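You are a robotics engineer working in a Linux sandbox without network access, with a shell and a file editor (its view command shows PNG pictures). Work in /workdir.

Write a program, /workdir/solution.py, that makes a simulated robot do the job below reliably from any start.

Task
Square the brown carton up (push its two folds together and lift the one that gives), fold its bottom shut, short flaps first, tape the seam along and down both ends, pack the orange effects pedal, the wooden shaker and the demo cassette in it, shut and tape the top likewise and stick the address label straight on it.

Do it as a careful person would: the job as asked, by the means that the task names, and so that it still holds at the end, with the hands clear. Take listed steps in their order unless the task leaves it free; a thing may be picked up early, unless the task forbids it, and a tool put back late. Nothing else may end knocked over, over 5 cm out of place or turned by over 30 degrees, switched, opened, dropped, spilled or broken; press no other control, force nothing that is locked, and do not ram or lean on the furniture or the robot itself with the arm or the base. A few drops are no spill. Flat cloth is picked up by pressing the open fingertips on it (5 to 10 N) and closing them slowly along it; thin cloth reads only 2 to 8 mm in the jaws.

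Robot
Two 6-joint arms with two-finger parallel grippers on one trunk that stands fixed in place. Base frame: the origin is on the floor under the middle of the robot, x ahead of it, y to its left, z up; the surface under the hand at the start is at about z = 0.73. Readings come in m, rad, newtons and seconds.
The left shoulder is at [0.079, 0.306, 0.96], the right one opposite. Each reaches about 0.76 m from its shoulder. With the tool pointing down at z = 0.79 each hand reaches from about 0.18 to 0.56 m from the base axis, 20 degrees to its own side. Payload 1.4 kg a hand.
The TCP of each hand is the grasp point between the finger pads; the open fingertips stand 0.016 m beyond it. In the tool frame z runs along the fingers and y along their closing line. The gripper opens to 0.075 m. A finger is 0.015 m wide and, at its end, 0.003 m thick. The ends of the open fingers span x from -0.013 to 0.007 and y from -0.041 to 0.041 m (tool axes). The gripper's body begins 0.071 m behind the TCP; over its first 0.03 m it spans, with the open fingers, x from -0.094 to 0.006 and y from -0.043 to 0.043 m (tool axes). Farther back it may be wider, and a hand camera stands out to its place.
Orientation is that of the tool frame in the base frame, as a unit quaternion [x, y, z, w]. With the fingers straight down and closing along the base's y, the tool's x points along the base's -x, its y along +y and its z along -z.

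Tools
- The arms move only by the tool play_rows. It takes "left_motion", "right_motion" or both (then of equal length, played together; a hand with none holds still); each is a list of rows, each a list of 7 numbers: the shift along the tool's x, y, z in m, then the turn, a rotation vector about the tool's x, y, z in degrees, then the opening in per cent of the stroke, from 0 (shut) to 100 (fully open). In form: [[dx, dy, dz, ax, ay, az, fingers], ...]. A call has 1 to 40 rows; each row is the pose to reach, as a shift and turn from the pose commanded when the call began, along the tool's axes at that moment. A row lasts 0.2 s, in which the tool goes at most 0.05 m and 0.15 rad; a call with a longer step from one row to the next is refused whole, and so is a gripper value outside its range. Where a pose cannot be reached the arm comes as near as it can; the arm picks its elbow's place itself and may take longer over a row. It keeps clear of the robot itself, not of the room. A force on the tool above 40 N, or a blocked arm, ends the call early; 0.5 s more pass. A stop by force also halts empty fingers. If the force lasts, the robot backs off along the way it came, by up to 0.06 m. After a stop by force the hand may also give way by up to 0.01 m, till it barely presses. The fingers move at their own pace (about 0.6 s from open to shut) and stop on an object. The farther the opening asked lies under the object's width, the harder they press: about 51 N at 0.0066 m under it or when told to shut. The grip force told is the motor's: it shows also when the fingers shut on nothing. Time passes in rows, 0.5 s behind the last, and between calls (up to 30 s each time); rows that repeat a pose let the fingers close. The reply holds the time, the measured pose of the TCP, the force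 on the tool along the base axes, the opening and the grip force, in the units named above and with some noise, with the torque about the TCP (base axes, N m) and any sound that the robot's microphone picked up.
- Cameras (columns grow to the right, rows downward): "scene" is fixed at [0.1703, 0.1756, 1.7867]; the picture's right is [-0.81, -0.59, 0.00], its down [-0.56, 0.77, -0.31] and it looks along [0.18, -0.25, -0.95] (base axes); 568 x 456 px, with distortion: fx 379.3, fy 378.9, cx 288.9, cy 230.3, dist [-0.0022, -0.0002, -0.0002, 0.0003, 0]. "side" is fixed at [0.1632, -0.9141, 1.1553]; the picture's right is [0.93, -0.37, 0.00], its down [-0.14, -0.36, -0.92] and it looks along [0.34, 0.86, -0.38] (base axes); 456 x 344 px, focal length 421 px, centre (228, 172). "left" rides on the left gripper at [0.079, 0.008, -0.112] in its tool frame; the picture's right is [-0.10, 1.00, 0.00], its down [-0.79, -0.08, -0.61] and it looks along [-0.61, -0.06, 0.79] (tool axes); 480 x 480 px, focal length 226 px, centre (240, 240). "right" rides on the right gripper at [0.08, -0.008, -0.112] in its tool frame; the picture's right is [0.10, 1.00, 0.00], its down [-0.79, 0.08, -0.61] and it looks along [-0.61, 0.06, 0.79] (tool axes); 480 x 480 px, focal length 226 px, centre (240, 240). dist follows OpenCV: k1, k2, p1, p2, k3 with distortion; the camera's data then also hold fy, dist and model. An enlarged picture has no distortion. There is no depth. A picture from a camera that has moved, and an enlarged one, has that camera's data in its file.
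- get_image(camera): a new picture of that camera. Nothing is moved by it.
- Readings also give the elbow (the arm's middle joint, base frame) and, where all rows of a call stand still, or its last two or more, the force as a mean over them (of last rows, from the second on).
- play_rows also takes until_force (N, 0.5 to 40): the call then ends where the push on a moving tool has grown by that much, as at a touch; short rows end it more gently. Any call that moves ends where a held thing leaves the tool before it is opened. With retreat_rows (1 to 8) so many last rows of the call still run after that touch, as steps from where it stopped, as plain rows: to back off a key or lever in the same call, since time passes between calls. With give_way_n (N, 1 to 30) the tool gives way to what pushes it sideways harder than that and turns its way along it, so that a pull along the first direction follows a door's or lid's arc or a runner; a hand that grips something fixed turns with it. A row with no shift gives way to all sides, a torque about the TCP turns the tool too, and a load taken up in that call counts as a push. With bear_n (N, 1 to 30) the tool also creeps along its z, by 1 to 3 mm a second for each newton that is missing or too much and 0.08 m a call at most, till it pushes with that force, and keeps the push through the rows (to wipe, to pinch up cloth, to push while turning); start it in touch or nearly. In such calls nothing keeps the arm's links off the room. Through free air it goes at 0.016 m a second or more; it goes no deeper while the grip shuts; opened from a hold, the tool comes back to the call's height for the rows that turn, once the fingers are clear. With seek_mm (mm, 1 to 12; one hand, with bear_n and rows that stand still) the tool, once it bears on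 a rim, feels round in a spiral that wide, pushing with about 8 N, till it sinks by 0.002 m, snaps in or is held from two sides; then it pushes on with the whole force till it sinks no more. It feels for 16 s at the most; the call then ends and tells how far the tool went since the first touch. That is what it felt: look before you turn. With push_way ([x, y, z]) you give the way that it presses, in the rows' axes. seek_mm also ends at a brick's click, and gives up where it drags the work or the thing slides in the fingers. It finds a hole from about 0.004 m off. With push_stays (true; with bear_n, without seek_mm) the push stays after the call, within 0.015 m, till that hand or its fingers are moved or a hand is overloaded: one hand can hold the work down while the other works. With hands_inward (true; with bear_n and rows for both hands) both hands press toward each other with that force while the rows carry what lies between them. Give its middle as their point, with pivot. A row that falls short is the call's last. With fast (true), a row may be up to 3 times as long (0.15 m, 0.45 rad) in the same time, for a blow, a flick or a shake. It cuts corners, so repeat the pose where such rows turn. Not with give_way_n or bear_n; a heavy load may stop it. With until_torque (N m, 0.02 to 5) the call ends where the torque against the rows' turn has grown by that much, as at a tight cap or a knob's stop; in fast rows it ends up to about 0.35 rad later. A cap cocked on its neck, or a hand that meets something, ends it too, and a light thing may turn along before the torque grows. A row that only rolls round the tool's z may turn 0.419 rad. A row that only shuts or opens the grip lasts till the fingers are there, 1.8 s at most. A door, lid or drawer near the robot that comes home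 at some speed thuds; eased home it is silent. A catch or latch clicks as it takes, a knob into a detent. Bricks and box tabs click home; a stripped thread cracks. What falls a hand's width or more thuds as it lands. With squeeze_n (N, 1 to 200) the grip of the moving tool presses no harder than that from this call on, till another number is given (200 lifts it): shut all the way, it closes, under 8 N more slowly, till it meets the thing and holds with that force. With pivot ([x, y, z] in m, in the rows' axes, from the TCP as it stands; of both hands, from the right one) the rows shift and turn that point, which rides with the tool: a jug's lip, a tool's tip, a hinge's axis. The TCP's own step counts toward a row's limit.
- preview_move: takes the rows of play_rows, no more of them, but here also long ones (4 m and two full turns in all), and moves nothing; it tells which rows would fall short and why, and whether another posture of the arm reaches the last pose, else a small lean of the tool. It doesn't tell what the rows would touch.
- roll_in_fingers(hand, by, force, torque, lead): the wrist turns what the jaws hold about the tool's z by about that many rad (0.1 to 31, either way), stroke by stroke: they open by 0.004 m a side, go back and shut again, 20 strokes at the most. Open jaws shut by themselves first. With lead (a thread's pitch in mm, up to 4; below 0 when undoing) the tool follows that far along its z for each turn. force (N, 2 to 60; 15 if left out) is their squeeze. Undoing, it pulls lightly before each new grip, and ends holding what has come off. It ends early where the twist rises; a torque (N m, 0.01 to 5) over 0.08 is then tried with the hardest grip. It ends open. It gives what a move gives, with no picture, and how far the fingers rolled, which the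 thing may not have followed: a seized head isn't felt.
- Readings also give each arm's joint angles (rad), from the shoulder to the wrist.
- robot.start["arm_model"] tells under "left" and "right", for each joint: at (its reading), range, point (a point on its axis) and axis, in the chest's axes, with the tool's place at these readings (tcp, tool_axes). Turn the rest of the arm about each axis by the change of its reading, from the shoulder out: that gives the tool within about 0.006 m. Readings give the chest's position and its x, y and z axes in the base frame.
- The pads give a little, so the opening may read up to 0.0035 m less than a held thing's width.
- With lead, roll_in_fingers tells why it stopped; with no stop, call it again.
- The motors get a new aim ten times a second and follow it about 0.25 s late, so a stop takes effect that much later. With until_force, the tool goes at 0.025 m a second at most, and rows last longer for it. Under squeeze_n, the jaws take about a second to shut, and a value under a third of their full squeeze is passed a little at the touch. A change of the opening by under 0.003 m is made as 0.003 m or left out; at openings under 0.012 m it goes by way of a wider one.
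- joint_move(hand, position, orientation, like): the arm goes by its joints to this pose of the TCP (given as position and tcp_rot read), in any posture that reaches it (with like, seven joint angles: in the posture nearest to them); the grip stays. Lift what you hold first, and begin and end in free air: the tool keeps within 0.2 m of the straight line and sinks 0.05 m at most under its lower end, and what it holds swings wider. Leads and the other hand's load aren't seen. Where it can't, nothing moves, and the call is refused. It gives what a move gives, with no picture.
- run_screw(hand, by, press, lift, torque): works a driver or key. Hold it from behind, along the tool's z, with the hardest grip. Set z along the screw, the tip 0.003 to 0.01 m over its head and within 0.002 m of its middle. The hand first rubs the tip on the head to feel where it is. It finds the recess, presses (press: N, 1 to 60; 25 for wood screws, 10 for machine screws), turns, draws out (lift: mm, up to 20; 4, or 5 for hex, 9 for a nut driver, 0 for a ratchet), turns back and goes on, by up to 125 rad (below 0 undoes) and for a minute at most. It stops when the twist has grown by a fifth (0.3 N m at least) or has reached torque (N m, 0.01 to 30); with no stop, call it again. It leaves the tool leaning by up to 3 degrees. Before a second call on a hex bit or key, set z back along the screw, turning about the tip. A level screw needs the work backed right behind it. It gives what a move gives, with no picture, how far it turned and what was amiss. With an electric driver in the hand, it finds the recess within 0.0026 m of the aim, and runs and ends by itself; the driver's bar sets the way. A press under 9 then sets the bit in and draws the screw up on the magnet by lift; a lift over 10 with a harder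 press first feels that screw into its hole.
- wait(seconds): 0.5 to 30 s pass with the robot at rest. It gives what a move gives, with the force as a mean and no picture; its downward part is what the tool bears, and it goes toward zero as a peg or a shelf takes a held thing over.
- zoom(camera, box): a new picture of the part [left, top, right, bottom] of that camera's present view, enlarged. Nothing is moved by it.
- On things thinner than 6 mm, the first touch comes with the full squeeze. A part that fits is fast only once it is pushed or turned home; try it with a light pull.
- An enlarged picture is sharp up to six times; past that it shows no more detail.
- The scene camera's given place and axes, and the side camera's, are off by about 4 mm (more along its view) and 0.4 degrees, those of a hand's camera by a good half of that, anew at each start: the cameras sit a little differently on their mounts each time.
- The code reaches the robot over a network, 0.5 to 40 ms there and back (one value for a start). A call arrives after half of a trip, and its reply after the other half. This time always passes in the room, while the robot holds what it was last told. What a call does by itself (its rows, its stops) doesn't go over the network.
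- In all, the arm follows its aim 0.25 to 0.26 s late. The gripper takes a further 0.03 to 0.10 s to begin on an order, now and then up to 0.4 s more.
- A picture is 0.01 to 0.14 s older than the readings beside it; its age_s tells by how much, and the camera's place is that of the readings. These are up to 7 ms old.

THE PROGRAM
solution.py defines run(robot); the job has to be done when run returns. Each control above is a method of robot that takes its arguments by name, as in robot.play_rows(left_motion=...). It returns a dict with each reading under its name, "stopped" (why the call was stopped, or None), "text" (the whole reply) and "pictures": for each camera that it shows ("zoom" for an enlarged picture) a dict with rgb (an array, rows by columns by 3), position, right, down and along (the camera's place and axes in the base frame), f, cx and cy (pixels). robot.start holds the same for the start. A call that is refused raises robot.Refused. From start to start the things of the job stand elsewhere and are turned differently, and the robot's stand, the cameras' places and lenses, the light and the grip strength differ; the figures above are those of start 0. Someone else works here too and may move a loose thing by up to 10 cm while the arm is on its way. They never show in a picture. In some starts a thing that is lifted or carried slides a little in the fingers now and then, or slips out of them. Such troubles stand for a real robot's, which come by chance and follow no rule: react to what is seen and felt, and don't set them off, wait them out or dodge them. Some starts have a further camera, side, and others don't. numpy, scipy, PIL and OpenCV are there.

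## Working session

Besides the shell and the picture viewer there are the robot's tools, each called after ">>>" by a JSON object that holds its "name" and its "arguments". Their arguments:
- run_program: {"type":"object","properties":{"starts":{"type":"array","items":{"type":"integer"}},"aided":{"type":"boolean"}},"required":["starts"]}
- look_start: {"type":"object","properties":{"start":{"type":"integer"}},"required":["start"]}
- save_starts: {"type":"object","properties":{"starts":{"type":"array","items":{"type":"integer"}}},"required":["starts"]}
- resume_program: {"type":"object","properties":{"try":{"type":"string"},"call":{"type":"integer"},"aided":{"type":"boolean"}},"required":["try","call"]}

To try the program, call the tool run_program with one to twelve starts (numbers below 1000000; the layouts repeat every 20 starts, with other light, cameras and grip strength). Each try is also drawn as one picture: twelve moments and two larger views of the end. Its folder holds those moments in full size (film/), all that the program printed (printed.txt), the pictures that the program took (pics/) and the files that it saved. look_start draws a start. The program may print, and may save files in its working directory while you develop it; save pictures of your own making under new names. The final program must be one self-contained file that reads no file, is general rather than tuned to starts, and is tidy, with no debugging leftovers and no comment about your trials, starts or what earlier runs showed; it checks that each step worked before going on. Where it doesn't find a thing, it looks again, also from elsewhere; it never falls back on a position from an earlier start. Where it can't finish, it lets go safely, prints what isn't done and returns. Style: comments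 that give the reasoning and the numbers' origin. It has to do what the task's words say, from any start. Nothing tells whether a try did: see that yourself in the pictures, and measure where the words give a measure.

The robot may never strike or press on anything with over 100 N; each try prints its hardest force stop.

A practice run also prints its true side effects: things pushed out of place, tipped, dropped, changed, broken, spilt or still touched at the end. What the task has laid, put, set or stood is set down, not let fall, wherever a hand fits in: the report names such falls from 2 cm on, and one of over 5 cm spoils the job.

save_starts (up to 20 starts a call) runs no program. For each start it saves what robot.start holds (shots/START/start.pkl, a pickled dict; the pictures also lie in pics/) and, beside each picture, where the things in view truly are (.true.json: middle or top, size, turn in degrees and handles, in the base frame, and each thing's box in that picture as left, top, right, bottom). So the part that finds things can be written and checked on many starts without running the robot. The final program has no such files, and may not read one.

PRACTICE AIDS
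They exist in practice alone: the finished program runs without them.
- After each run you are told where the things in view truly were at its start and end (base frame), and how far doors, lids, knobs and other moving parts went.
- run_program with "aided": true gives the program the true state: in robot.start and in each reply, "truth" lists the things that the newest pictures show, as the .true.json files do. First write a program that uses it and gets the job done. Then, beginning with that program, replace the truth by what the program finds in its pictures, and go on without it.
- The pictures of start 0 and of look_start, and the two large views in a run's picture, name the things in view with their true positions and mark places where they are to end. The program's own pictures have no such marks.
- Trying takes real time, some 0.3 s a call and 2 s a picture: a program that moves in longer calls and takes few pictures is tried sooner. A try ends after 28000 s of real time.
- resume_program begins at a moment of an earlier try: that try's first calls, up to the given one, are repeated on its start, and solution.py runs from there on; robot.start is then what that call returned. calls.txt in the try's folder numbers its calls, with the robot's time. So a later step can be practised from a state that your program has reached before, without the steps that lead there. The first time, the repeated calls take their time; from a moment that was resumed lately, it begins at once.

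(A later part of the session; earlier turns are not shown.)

```bash
cd /workdir/dev; for f in x_e x_f x_h x_i x_j x_l; do echo "#### $f"; cat $f.py; done
```

```text
#### x_e
from stage import *
C=Pose([0.375,-0.185,0.73],turn(UP,-90)); u,v,_=C.R.T
B=blocks_of(9,Pose([0.424,-0.571,0.759],turn(UP,10)))
V=-0.04
def L(x,z): return by_tip(C(x,V,z),u*1.0-UP+v*0.35,-v)
def R(x,z,k=0): return by_tip(C(x,V,z),-u*(1.0-0.3*k)-UP+v*(0.6+0.05*k),-v)
def arc(a,dz=0,du=0): return R(0.105+du+0.15*np.cos(a*DEG),dz+0.15*np.sin(a*DEG),min(a/60,1))
M=C(0.05,0,0.08)
def square(b,S):
    b.jump('left',L(-0.122,0.08)); b.jump('right',R(0.275,0.08))
    b.move({'left':[0,L(-0.122,0.02)],'right':[6/0.75,R(0.275,0.025)]},hold=4)
    zl=S.zl=land(b,'left',lambda z:L(-0.122,z),0.003); zr=S.zr=land(b,'right',lambda z:R(0.275,z),0.004); log(zl,zr,b.width('right'))
    go=lambda F,P,dn,a=0,du=0: b.move({'left':push(b,'left',L(-0.108+du,zl),1.0*F*u-UP*(2+0.1*F)),'right':push(b,'right',P,-F*(u*np.cos(a*DEG*0.42)+UP*np.sin(a*DEG*0.42))-UP*dn)},speed=0.04,spin=15,hold=2)
    go(5,R(0.258,zr),2); go(10,R(0.258,zr),1)
    for F in (10,13,16,19,22):
        go(F,R(0.258,zr+0.008),-0.5)
        carton(b,f'lift {F}',M,'side')
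        if [t['now'] for t in truth(b,'t wall')][0]>4: break
    else: raise Failed('shut')
    for a,F,du in ((8,16,0),(15,16,0),(25,13,0),(40,9,0),(60,6,0),(80,4.5,0),(95,4,0)):
        go(F,arc(a,zr-0.003,du),0,a,du)
        carton(b,f'arc {a}',M,'side'); log('    tip',np.round(C.inv()(b.pose('right')(0,0,TIP)),4),np.round(C.inv()(b.pose('left')(0,0,TIP)),4),'lag',[round(b.pose(h).gap(b.cmd[h])[0],3) for h in HANDS])
def over(b,S):
    def hold(a,dn,F=1.5): b.move({'right':push(b,'right',arc(a,S.zr-0.003,0),-F*u-dn*UP)},speed=0.04,hold=2)
    hold(102,7,1); carton(b,'down',M,'side')
    b.move({'left':[L(-0.125,0.02),L(-0.25,0.17),L(-0.3,0.25)]}); carton(b,'left away',M,'side')
    for a in (115,125,135):
        hold(a,5,0.5); carton(b,f'arc {a}',M,'side')
    for a,dn in ((120,1),(105,0),(90,0)):
        hold(a,dn,0); carton(b,f'back {a}',M,'side')
    b.move({'right':b.cmd['right'].moved(0.05*u+0.05*UP)},speed=0.04); carton(b,f'free',M,'side'); b.wait(10); carton(b,f'free',M,'side')
def lean(n,s0,down,fwd):
    """tool axes: perpendicular to the wall (inward normal n) with spin s0 about u, then leant"""
    R0=turn(u,s0)@aim(n,UP); a=unit(n+np.tan(fwd*DEG)*v-np.tan(down*DEG)*UP); ax=np.cross(n,a)
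    return turn(ax,np.degrees(np.arcsin(np.linalg.norm(ax))))@R0
def tipped(p,R): return Pose(p-TIP*R[:,2],R)
def choose(b,h,way):
    """way: (point, spin, down)"""
    n=u if h=='left' else -u; best=None
    for s0 in range(0,360,10):
        for fwd in (-30,-15,0,15,30,45):
            r=np.array([rate(b,h,tipped(p,lean(n,s0+s,d,fwd)),B) for p,s,d in way]).min(0); sc=min(r[0]/0.4,r[1]/0.03)+0.1*r[0]-abs(fwd)/200
            if best is None or sc>best[0]: best=(sc,s0,fwd,r)
    log(h,best); return lambda p,s,d: tipped(p,lean(n,best[1]+s,d,best[2]))
def stand(b,S,dry=False):
    c=C(0.008,-0.005,0.078); off=-0.025*v
    ends={'left':-u,'right':u}
    way=[(c+off,0,35),(c+off+0.13*UP,0,20),(c+0.15*UP,-50,20),(c+0.15*UP,-96,20),(c+0.07*UP,-96,35)]
    f={h:choose(b,h,[(p+ends[h]*0.108,s,d) for p,s,d in way]) for h in HANDS}
    if dry: return
    at=lambda h,k,out=0,up=0: f[h](way[k][0]+ends[h]*(0.108+out)+up*UP,*way[k][1:])
    sq=lambda k,F,w=0.4: b.move({h:push(b,h,at(h,k),-F*ends[h]+w*UP) for h in HANDS},speed=0.06,spin=25,hold=2)
    for h in HANDS: b.jump(h,at(h,0,0.05,0.1))
    b.move({h:[0,at(h,0,0.02)] for h in HANDS},hold=2)
    sq(0,0,0); carton(b,'touch',M,'side'); sq(0,5,0); carton(b,'squeeze',M,'side')
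    for dz in (0,0.015,0.03,0.05,0.08):
        b.move({h:push(b,h,at(h,0,0,dz),-5*ends[h]+0.4*UP) for h in HANDS},speed=0.06,hold=2)
        carton(b,f'up {dz}',M,'side',0.2); log([np.round(C.inv()(b.pose(h)(0,0,TIP)),3) for h in HANDS])
        for h in HANDS: handlook(b,h,b.pose(h)(0,0,TIP),0.06)
    return
    b.move({h:[at(h,4,0.02),at(h,4,0.06,0.1)] for h in HANDS},speed=0.06); carton(b,'free',M+0.05*UP,'side',0.28)
def tilt(b):
    t=[t for t in b.state['truth'] if t['name']=='brown carton']; return t[0] if t else None
def pivot(b,S,dry=False):
    h='right'; U=0.1067+0.135/np.tan(84*DEG); v0=-0.103
    P=lambda V,z,l: by_tip(C(U,V,z),v*np.sin(l*DEG)-UP*np.cos(l*DEG),-v-UP*np.sign(l)*0.01).turned(v,6)
    way=[(v0,0.18,15),(v0,0.128,15),(v0,0.17,15),(v0,0.21,10),(v0,0.245,10),(-0.09,0.262,10),(-0.05,0.265,10),(0.0,0.26,8),(0.04,0.243,8),(0.07,0.228,8)]
    log(np.round([rate(b,h,P(*w),B) for w in way],3).tolist())
    if dry: return
    b.jump(h,P(v0,0.21,15)); b.move({h:[40,P(*way[0]),P(*way[1])]},speed=0.06,hold=2); carton(b,'down',M,'side'); handlook(b,h,b.pose(h).p,0.06)
    b.move({h:[0]},hold=8,squeeze_n=3); carton(b,'shut',M,'side'); log(b.width(h),b.state[h+'_gripper_force']); handlook(b,h,b.pose(h).p,0.06)
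    for w in way[2:]:
        b.move({h:P(*w)},speed=0.06); carton(b,f'{w} w={b.width(h)}',M+0.06*UP,'side',0.26)
    b.move({h:[40,40,40,P(0.07,0.27,12)]},speed=0.06,squeeze_n=200); carton(b,'free',M+0.06*UP,'side',0.26)
def law(b,S):
    h='right'
    def P(a,r=0.062): return by_tip(C(0.016,-0.05-r*np.cos(a*DEG)-0.004*np.sin(a*DEG),0.153-r*np.sin(a*DEG)+0.004*np.cos(a*DEG)),v*(0.15+a/200)-UP,-v)
    b.jump(h,P(-30)); b.move({h:[0,P(-10)]},hold=2)
    for seq in ((3,8,15),(15,25,35),(35,50,65)):
        for a in seq: b.move({h:P(a)},speed=0.04,hold=3); carton(b,f'a {a}',M,'side'); 
        for a in (seq[-1]-12,seq[-1]-25,-10): b.move({h:P(a)},speed=0.04,hold=3); carton(b,f'   back {a}',M,'side')
def boxK(x,y,hd,up):
    """standing carton; hd heading of u; up=+1 upright"""
    X=heading(hd); Z=up*UP
    return Pose((x,y,0.73+0.1267),np.column_stack([X,np.cross(Z,X),Z]))
def stand2(b,S,dry=False):
    h='left'; K0=Pose(C(0.008,0.005,0.078),np.column_stack([u,-UP,v]))
    lam=18
    P=by_tip(C(-0.1067+0.075/np.tan(84*DEG),0.005-0.125+0.018,0.075),v*np.sin(lam*DEG)-UP*np.cos(lam*DEG),v).turned(v,6)
    g=K0.inv()*P; K1=boxK(0.385,-0.16,-62,-1)
    Ka=K0.moved(0.10*UP); Kb=K1.moved(0.05*UP)
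    way=[P.moved(-0.04*v+0.12*UP),P.moved(-0.04*v),P]+[K*g for K in [Ka]+[Ka.toward(Kb,s) for s in (0.25,0.5,0.75,1)]+[K1]]+[(K1*g).moved(0.05*UP)]
    for W in way: log(check(b,h,W,B,0.04))
    if dry: return
    b.jump('right',by_tip(vec(0.35,-0.45,1.0),vec(0.3,0,-1),vec(-1,0,0)))
    b.jump(h,way[0]); b.move({h:[50,way[1],way[2]]},speed=0.08,hold=2); carton(b,'at',M,'side'); handlook(b,h,b.pose(h).p,0.06)
    b.move({h:[0]},hold=5); carton(b,f'shut {b.width(h)}',M,'side'); handlook(b,h,b.pose(h).p,0.06)
    for W in way[3:-1]:
        b.move({h:push(b,h,W,0.8*UP)},speed=0.08,spin=25); carton(b,f'w={b.width(h)}',M+0.06*UP,'side',0.26)
    b.move({h:[50,50,50,way[-1]]},speed=0.06); carton(b,'free',M+0.06*UP,'side',0.26)
    log([t for t in b.state['truth'] if 'carton' in t['name']])
def stand3(b,S,dry=False):
    h='right'; lam=45; a=v*np.sin(lam*DEG)-UP*np.cos(lam*DEG)
    E=C(0.016,0.005-0.125,0.155)           # middle of the upper flap's free edge
    R=aim(a,u); upv=np.cross(u,a); upv*=np.sign(upv[2])
    ins=0.024; gap=ins*np.tan((90-lam)*DEG)
    P=Pose(E+a*(ins-TIP)+upv*gap/2,R)
    # carton frames while it hinges in the fingers: flap edge on the tool axis
    def hand(tau,V,lean):
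        z=0.25*np.sin(tau*DEG)+0.155*np.cos(tau*DEG)
        Rr=turn(u,-(lam-lean))@R; return Pose(C(0.016,V,z)+Rr[:,2]*(ins-TIP),Rr)
    way=[P.moved(-0.05*a+0.03*UP),P.moved(-0.05*a),P,hand(10,-0.11,45),hand(20,-0.10,45),hand(32,-0.08,45),hand(45,-0.06,45),hand(60,-0.03,30),hand(75,0.02,15),hand(84,0.05,6),hand(90,0.06,0)]
    for W in way: log(check(b,h,W,B,0.04))
    if dry: return
    b.jump(h,way[0]); b.move({h:[(gap+0.016)/0.00075,way[1],way[2]]},speed=0.08,hold=2); carton(b,'at',M,'side'); handlook(b,h,b.pose(h).p,0.06)
    b.move({h:[0]},hold=6,squeeze_n=10); carton(b,f'shut {b.width(h)}',M,'side'); handlook(b,h,b.pose(h).p,0.06)
    for k,W in enumerate(way[3:]):
        b.move({h:W},speed=0.08,spin=25,**({'squeeze_n':200} if k==4 else {})); carton(b,f'w={b.width(h)}',M+0.06*UP,'side',0.26)
    b.move({h:[50,50,50,way[-1].moved(0.035*UP).turned(u,8)]},speed=0.06); carton(b,'free',M+0.06*UP,'side',0.26)
def run(robot): stages(robot,[square,over,stand3])
if __name__=='__main__':
    from off import Fake
    b=Body(Fake(9))
    import dbg; log=print; stand3(b,None,True)
#### x_f
from x_e import *
import x_e
HALF=vec(0.1067,0.0767)
GRID=orientations()
def hinge(K,side,rim): 
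    s=K.R@side; return K(side[0]*HALF[0],side[1]*HALF[1],rim),s
def flapdir(s,phi): return UP*np.cos(phi*DEG)-s*np.sin(phi*DEG), s*np.cos(phi*DEG)+UP*np.sin(phi*DEG)
def panel(K,side,rim,phi):
    h,s=hinge(K,side,rim); d,n=flapdir(s,phi)
    return Block('flap',Pose(h+d*0.0375,np.column_stack([d,np.cross(n,d),n])),(0.075,0.142 if side[0] else 0.206,0.0033))
def walls(K,rim):
    return [Block('wall',Pose(K(s*HALF[0],0,rim/2),K.R),(0.0033,0.153,rim)) for s in (1,-1)]+[Block('wall',Pose(K(0,s*HALF[1],rim/2),K.R),(0.213,0.0033,rim)) for s in (1,-1)]
X,Y=vec(1,0,0),vec(0,1,0)
def standing(b):
    T=b.state['truth']; c=[t for t in T if t['name']=='brown carton'][0]
    A={t['name'].split()[2]:t['now'] for t in T if 'now' in t and 'wall' in t['name']}
    th=A.get('left',A.get('right',180-A.get('back',999)))
    uu=heading(c['yaw']); n=np.cross(UP,uu); p=np.array(c['centre']); p[2]=0.73
    return p+0.0767*(n*np.sin(th*DEG)+uu*np.cos(th*DEG)),c['yaw'],th
def onflap(K,side,rim,phi,r,along=0,off=0.004):
    h,s=hinge(K,side,rim); d,n=flapdir(s,phi)
    return h+r*d+off*n+along*np.cross(UP,s),n
def describe(b,h,Ps):
    for P in Ps:
        q,m=b.arm[h].solve(P); log('   ',h,'z',np.round(P.R[:,2],2),'cam',np.round(P.R[:,0],2),'q',np.round(q,2),'m %.2f'%m)
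def track(keys,Rs):
    from scipy.spatial.transform import Slerp
    s=Slerp(keys,Rotation.from_matrix([P.R for P in Rs])); return lambda x: s(np.clip(x,keys[0],keys[-1])).as_matrix()
def plan_short(b,K,rim,phis,r,verbose=False):
    out={}
    for h,side in (('left',-X),('right',X)):
        mid=Block('mid',Pose(K(-side*0.19+UP*0.5),K.R),(0.4,1.0,1.0))
        opts=[b.options(h,tipped(onflap(K,side,rim,phi,r)[0],GRID),B+[mid],walls(K,rim)+[panel(K,y,rim,0) for y in (Y,-Y)]+[panel(K,side,rim,phi)],0) for phi in phis]
        Ps,sc=smoothest(opts); log(h,'score %.2f'%sc)
        if verbose: describe(b,h,Ps)
        out[h]=(side,track(phis,Ps))
    return out
def tube(K,rim): return [Block('tube',Pose(K(0,0,(rim+0.075)/2),K.R),(0.24,0.155,rim+0.075))]
def short(b,S,dry=False):
    if dry: p,yaw,th=vec(0.36,-0.181,0.73),-90,76
    else: look(b,'scene',vec(0.36,-0.18,0.9),0.2); p,yaw,th=standing(b); log(p,yaw,th)
    K=Pose(p,turn(UP,yaw)); rim=0.177; r=0.052
    pl=plan_short(b,K,rim,(0,30,60,90,120,150),r,dry)
    if dry: return
    def at(h,phi,F=0,off=0.004):
        side,Rof=pl[h]; p,n=onflap(K,side,rim,phi,r,off=off); return push(b,h,tipped(p,Rof(phi)),-F*n)
    b.move({h:[0] for h in HANDS})
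    for h in ('right','left'): b.travel(h,at(h,0,0,0.045),B+tube(K,rim))
    b.move({h:[at(h,0,0,0.012)] for h in HANDS},hold=2)
    Mx=K(0,0,0.2)
    for phi,F in ((0,1),(15,3),(30,4),(60,5),(90,5)):
        b.move({h:at(h,phi,F) for h in HANDS},speed=0.06,hold=2); carton(b,f'phi {phi}',Mx,'scene',0.16)
    def back(a):
        b.move({h:[at(h,x,0) for x in np.linspace(a,a-75,4)] for h in HANDS},speed=0.06,hold=2); carton(b,f'back',Mx,'side',0.16)
    back(90)
    for top in (120,150):
        for phi in np.arange(top-45,top+1,15): b.move({h:at(h,phi,5) for h in HANDS},speed=0.06,hold=1)
        carton(b,f'phi {phi}',Mx,'scene',0.16)
        back(top)
    b.move({h:at(h,20,0,0.05) for h in HANDS}); carton(b,f'free',Mx,'scene',0.16)
def run(robot): stages(robot,[square,over,stand3,short])
if __name__=='__main__':
    from off import Fake
    b=Mover(Fake(9)); log=print; short(b,None,True)
#### x_h
from x_f import *
def pc(w): return float(np.clip(w/0.00075,0,100))
class Fold:
    def __init__(s,K,side,rim,flip,fwd,along):
        s.h,s.s=hinge(K,side,rim); s.t=np.cross(UP,s.s); s.h=s.h+along*s.t
        s.R=turn(s.s,fwd)@aim(-UP,flip*s.t); s.K,s.side,s.rim=K,side,rim
    def axes(s,lam): return turn(s.t,-lam)@s.R
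    def point(s,phi,r,off=0):
        d,n=flapdir(s.s,phi); return s.h+r*d+off*n
    def outer(s,phi,r,lam,w):
        return tipped(s.point(phi,r,0.0017)-flapdir(s.s,lam)[1]*w/2,s.axes(lam))
    def astride(s,d,z,out=0.002):
        """inner pad d inside the wall's mid-plane, outer pad out outside"""
        return tipped(s.h-s.s*(d-out)/2+z*UP,s.axes(0)),d+out
def keys(f):
    r=0.056
    return [(f.outer(0,0.1,0,0.03),0.03,0),(f.outer(0,r,0,0.003),0.003,0),(f.outer(35,r,35,0.003),0.003,35),(f.outer(60,r,15,0.03),0.03,60),(f.outer(95,r,0,0.03),0.03,95),(*f.astride(0.05,0.06,0.012),45),(*f.astride(0.05,0,0.012),90),(*f.astride(0.02,-0.035),150)]
def choose_fold(b,K,side,rim,hands,others):
    c=[]
    for h in hands:
        for flip in (1,-1):
            for fwd in range(-30,31,10):
                for along in (-0.04,-0.025,-0.01,0.01,0.025,0.04):
                    f=Fold(K,side,rim,flip,fwd,along)
                    e=[b.ease(h,P,B,others,w) for P,w,phi in keys(f)]
                    c.append((min(e)-abs(along)*2,h,flip,fwd,along,np.round(e,2)))
    c.sort(key=lambda x:-x[0]); log(c[0]); return c[0][1],Fold(K,side,rim,*c[0][2:5])
def fold_short(b,S,side,hands,tops,dry=False,opp=0):
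    if dry: p,yaw,th=vec(0.36,-0.181,0.73),-90,90
    else: look(b,'scene',vec(0.36,-0.18,0.9),0.2); p,yaw,th=standing(b); log(p,yaw,th)
    K=Pose(p,turn(UP,yaw)); rim=0.177; r=0.056
    Kf=Pose(K(side*0.1067)-turn(UP,th-90)@K.R@side*0.1067,turn(UP,yaw+th-90))
    h,f=choose_fold(b,Kf,side,rim,hands,[panel(Kf,y,rim,0) for y in (Y,-Y)]+[panel(Kf,-side,rim,opp)])
    if dry: return
    Mx=K(0,0,0.2)
    b.move({h:[pc(0.03)]}); b.travel(h,f.outer(0,0.11,0,0.003),B+tube(K,rim))
    b.move({h:[f.outer(0,r,0,0.003)]},speed=0.08,hold=2); b.move({h:[0]},hold=4); carton(b,f'pinch {b.width(h)}',Mx,'side',0.16)
    for phi in (0,15,35):
        b.move({h:push(b,h,f.outer(phi,r,phi,0.003),-7*UP)},speed=0.05,spin=20,hold=1); carton(b,f'phi {phi}',Mx,'side',0.16)
    for phi,lam,w in ((40,35,0.012),(50,28,0.02),(62,15,0.028),(78,5,0.03),(95,0,0.03)):
        b.grip[h]=pc(w); b.move({h:push(b,h,f.outer(phi,r,lam,w),-7*UP)},speed=0.05,spin=20,hold=1); carton(b,f'phi {phi}',Mx,'side',0.16)
    b.move({h:[f.outer(70,r,0,0.03),f.outer(45,r,0,0.03),f.outer(20,r,0,0.03).moved(0.03*UP)]},speed=0.06,hold=1); carton(b,f'free',Mx,'side',0.16)
    S.f,S.h,S.K=f,h,K
def squash(b,S,tops):
    f,h,K=S.f,S.h,S.K; Mx=K(0,0,0.2)
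    def at(d,z,F=0,out=0.002):
        P,w=f.astride(d,z,out); b.grip[h]=pc(w); b.move({h:push(b,h,P,-F*UP)},speed=0.06,hold=2)
    at(0.048,0.075,0,0.014)
    for top in tops:
        at(0.048,0.03,4,0.014); at(0.048,0,6,0.014); at(0.048,-0.015,6,0.006); carton(b,f'astride',Mx,'side',0.16)
        at(0.035/np.tan((top-90)*DEG),-0.035,3); carton(b,f'top {top} w={b.width(h)}',Mx,'side',0.16)
        at(0.048,-0.03,2,0.006); at(0.048,0.0,0,0.014);at(0.048,0.06,0,0.014); carton(b,f'free',Mx,'side',0.16)
def short1(b,S): fold_short(b,S,X,['right'],())
def squash1(b,S): squash(b,S,(130,145,160))
def run(robot): stages(robot,[square,over,stand3,short1,squash1])
if __name__=='__main__':
    from off import Fake
    b=Mover(Fake(9)); log=print
    for h in HANDS:
        for sd in (X,-X): fold_short(b,None,sd,[h],(),True)
#### x_i
from x_h import *
def inner(f,tip,lam,w):
    """tip: where the inner finger's pad-side tip goes"""
    return tipped(tip+flapdir(f.s,lam)[1]*w/2,f.axes(lam))
def stroke(f,top,M=0.27,lam0=42):
    """(phi,pose,opening,force,at)"""
    out=[]; d,n=flapdir(f.s,lam0)
    for phi in (0,12,25,40,55):
        e=f.point(phi,0.075,0.0017); F=M*min(phi/12,1)/(0.075*sin(phi+22))+(1 if phi==0 else 0)
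        out.append((phi,inner(f,e-0.028*d+0.008*n,lam0,0.062),0.062,-F*(UP*cos(22)+f.s*sin(22)),e))
    for phi,r,lam,g in ((70,0.048,30,14),(85,0.048,15,4),(100,0.048,3,-3)):
        e=f.point(phi,r,0.003); out.append((phi,inner(f,e,lam,0.062),0.062,-M/r*(UP*cos(g)+f.s*sin(g)),e))
    for phi in np.linspace(118,top,4):
        e=f.point(phi,np.interp(phi,[100,165],[0.048,0.038]),0.0017); w=(f.h-e)@f.s+0.002+np.interp(phi,[100,135],[0.012,0])
        out.append((phi,inner(f,e,0,w),w,-(M/0.043*sin(phi)+1)*UP,e))
    return out
def choose2(b,K,side,rim,hands,others,top):
    c=[]
    for h in hands:
        for flip in (1,-1):
            for fwd in range(-30,31,10):
                for along in (-0.04,-0.025,-0.01,0.01,0.025,0.04):
                    f=Fold(K,side,rim,flip,fwd,along); k=stroke(f,top)
                    e=[b.ease(h,k[i][1],B,others,k[i][2]) for i in (0,4,7,11)]
                    c.append((min(e)-abs(along)*2,h,flip,fwd,along,np.round(e,2)))
    c.sort(key=lambda x:-x[0]); log(c[0]); return c[0][1],Fold(K,side,rim,*c[0][2:5])
def plough(b,S,side,hands,top,dry=False,opp=0):
    if dry: p,yaw,th=vec(0.36,-0.181,0.73),-90,90
    else: look(b,'scene',vec(0.36,-0.18,0.9),0.2); p,yaw,th=standing(b); log(p,yaw,th)
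    K=Pose(p,turn(UP,yaw)); rim=0.177
    Kf=Pose(K(side*0.1067)-turn(UP,th-90)@K.R@side*0.1067,turn(UP,yaw+th-90))
    h,f=choose2(b,Kf,side,rim,hands,[panel(K,y,rim,0) for y in (Y,-Y)]+[panel(K,-side,rim,opp)],top)
    if dry: return
    Mx=K(0,0,0.2); k=stroke(f,top)
    b.move({h:[pc(0.062)]}); b.travel(h,k[0][1].moved(0.04*UP+0.01*f.s),B+tube(K,rim))
    for i,(phi,P,w,F,at) in enumerate(k):
        b.grip[h]=pc(w); b.move({h:b.arm[h].pushing(P,(F,at))},speed=0.06,spin=25,hold=1+2*(i==11))
        if i in (0,1,2,4,6,8,9,11): carton(b,f'phi {phi:.0f} w={b.width(h)}',Mx,'side',0.16)
    for phi,P,w,F,at in k[10:6:-1]:
        b.grip[h]=pc(w); b.move({h:P},speed=0.06)
    b.move({h:b.cmd[h].moved(0.1*UP)},speed=0.1); carton(b,'free',Mx,'side',0.16)
def short1(b,S): plough(b,S,X,['right'],160)
def short2(b,S): plough(b,S,-X,['right'],170,opp=90)
def run(robot): stages(robot,[square,over,stand3,short1,short2])
if __name__=='__main__':
    from off import Fake
    b=Mover(Fake(9)); log=print
    for sd in (X,-X): plough(b,None,sd,['right'],165,True)
#### x_j
from x_i import *
import x_i
EDGES=np.array([(x,y,-0.06) for x in (0.007,-0.055) for y in (-0.018,0.018)])
def plough_options(b,h,K,side,rim,phi,along,near):
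    hh,s=hinge(K,side,rim); t=np.cross(UP,s)
    E=EDGES@GRID.swapaxes(1,2); sl=np.degrees(np.arctan2(-E@s,E@UP)); i=sl.argmax(1); k=np.arange(len(GRID))
    e=E[k,i]; sl=sl[k,i]; L=np.hypot(e@s,e@UP); ok=(np.abs(sl-62)<6)&(L>0.045)
    edge=onflap(K,side,rim,phi,0.075,along,0.0017)[0]
    P=tipped(edge-e[ok]/L[ok,None]*0.03,GRID[ok])
    return b.options(h,P,B+[b.other(h)],near,0)
def plan_long(b,K,side,rim,opp,hands=HANDS):
    near=[panel(K,-side,rim,opp),Block('box',Pose(K(0,0,rim/2),K.R),(0.216,0.156,rim))]; c=[]
    for h in hands:
        for along in (-0.05,0,0.05):
            o=[plough_options(b,h,K,side,rim,phi,along,near) for phi in (0,28,55)]
            o+=[b.options(h,tipped(onflap(K,side,rim,phi,0.05,along)[0],GRID),B+[b.other(h)],near+[panel(K,side,rim,phi)],0) for phi in (75,95)]
            Ps,sc=smoothest(o); c.append((sc-abs(along),h,along,Ps))
    c.sort(key=lambda x:-x[0]); log([(round(x[0],2),x[1],x[2]) for x in c]); describe(b,c[0][1],c[0][3]); return c[0][1:]
def frame(b):
    look(b,'scene',vec(0.37,-0.18,0.9),0.2); p,yaw,th=standing(b); log(p,yaw,th); return Pose(p,turn(UP,yaw+(th-90)/2))
def long(b,S,side,opp):
    K=frame(b); rim=0.178; h,along,Ps=plan_long(b,K,side,rim,opp); s=K.R@side; M=0.39
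    b.move({h:[0]}); b.travel(h,Ps[0].moved(0.025*UP+0.02*s),B+tube(K,rim)); Mx=K(0,0,0.2)
    for phi,P,g,r in ((0,Ps[0],22,0.075),(14,Ps[0].toward(Ps[1],0.5),22,0.075),(28,Ps[1],22,0.075),(55,Ps[2],20,0.06),(75,Ps[3],10,0.05),(95,Ps[4],0,0.05)):
        F=M*min(phi/14,1)/(r*sin(phi+g))+(phi==0)
        b.move({h:push(b,h,P,-F*(UP*cos(g)+s*sin(g)))},speed=0.06,spin=25,hold=1); carton(b,f'phi {phi}',Mx,'side',0.16)
    b.move({h:push(b,h,P,-15*UP)},speed=0.06,spin=25,hold=2); carton(b,f'hard',Mx,'side',0.16)
    b.wait(15); carton(b,f'held',Mx,'side',0.16)
    b.move({h:[P,P.moved(0.07*UP+0.02*s)]},speed=0.06); carton(b,'free',Mx,'side',0.16)
    b.travel(h,HOME[h],B+tube(K,rim))
HOME={'left':by_tip(vec(0.33,0.25,0.97),vec(0.4,0,-1),vec(-1,0,0)),'right':by_tip(vec(0.3,-0.45,0.97),vec(0.4,-0.2,-1),vec(-1,0.5,0))}
def long1(b,S): long(b,S,Y,0)
def long2(b,S): long(b,S,-Y,45)
STEPS=[square,over,stand3,short1,short2,long1,long2]
def run(robot): stages(robot,STEPS)
if __name__=='__main__':
    from off import Fake
    b=Mover(Fake(9)); import x_f; log=x_f.log=print
    K=Pose((0.376,-0.175,0.73),turn(UP,-96)); b.other=lambda h: B[0]
    plan_long(b,K,Y,0.178,0); plan_long(b,K,-Y,0.178,45)
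#### x_l
from x_j import *
PHIS=(0,30,60,90)
def rad(phi): return np.interp(phi,[0,60,90],[0.058,0.056,0.048])
def plan_pair(b,K,rim):
    box=Block('box',Pose(K(0,0,rim/2),K.R),(0.216,0.156,rim)); c=[]
    for sg in (1,-1):
        sides={'left':sg*Y,'right':-sg*Y}
        def plan(h,other=None):
            o=[]
            for k,phi in enumerate(PHIS):
                far=B+([b.other(h,other[k])] if other else [])
                o.append(b.options(h,tipped(onflap(K,sides[h],rim,phi,rad(phi))[0],GRID),far,[box]+[panel(K,y,rim,phi) for y in (Y,-Y)],0,liking=0.15*(GRID[:,1,2]*(1 if h=='right' else -1))))
            return smoothest(o)
        L_,sl=plan('left'); R_,sr=plan('right',L_); L_,sl=plan('left',R_)
        c.append((min(sl,sr),sides,{'left':L_,'right':R_})); log(sg,round(sl,2),round(sr,2))
    c.sort(key=lambda x:-x[0])
    for h in HANDS: describe(b,h,c[0][2][h])
    return c[0][1],{h:track(PHIS,c[0][2][h]) for h in HANDS}
def pair(b,S):
    K=frame(b); rim=0.178; sides,Rof=plan_pair(b,K,rim); Mx=K(0,0,0.2)
    def at(h,phi,F=0,off=0.004):
        p,n=onflap(K,sides[h],rim,phi,rad(phi),off=off); return push(b,h,tipped(p,Rof[h](phi)),-F*n)
    b.move({h:[0] for h in HANDS})
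    for h in ('right','left'): b.travel(h,at(h,0,0,0.035),B+tube(K,rim))
    b.move({h:[at(h,0,0,0.012)] for h in HANDS},hold=1)
    F=1
    for phi in (0,12,25,40,55,70,82,92,95):
        b.move({h:at(h,phi,F) for h in HANDS},speed=0.06,hold=2); carton(b,f'phi {phi} F {F:.1f}',Mx,'side',0.16)
        F=np.clip(np.mean([b.force(h)@onflap(K,sides[h],rim,phi,0)[1] for h in HANDS])+1,6,16)
    b.move({h:[at(h,x,0) for x in (75,55,35)]+[at(h,35,0,0.03)] for h in HANDS},speed=0.06); carton(b,'free',Mx,'side',0.16)
    for h in HANDS: b.travel(h,HOME[h],B+tube(K,rim))
STEPS=[square,over,stand3,short1,short2,pair]
def run(robot): stages(robot,STEPS)
if __name__=='__main__':
    from off import Fake
    b=Mover(Fake(9)); import x_f; log=x_f.log=print; b.grip={h:0 for h in HANDS}
    K=Pose((0.376,-0.175,0.73),turn(UP,-96))
    plan_pair(b,K,0.178)
```

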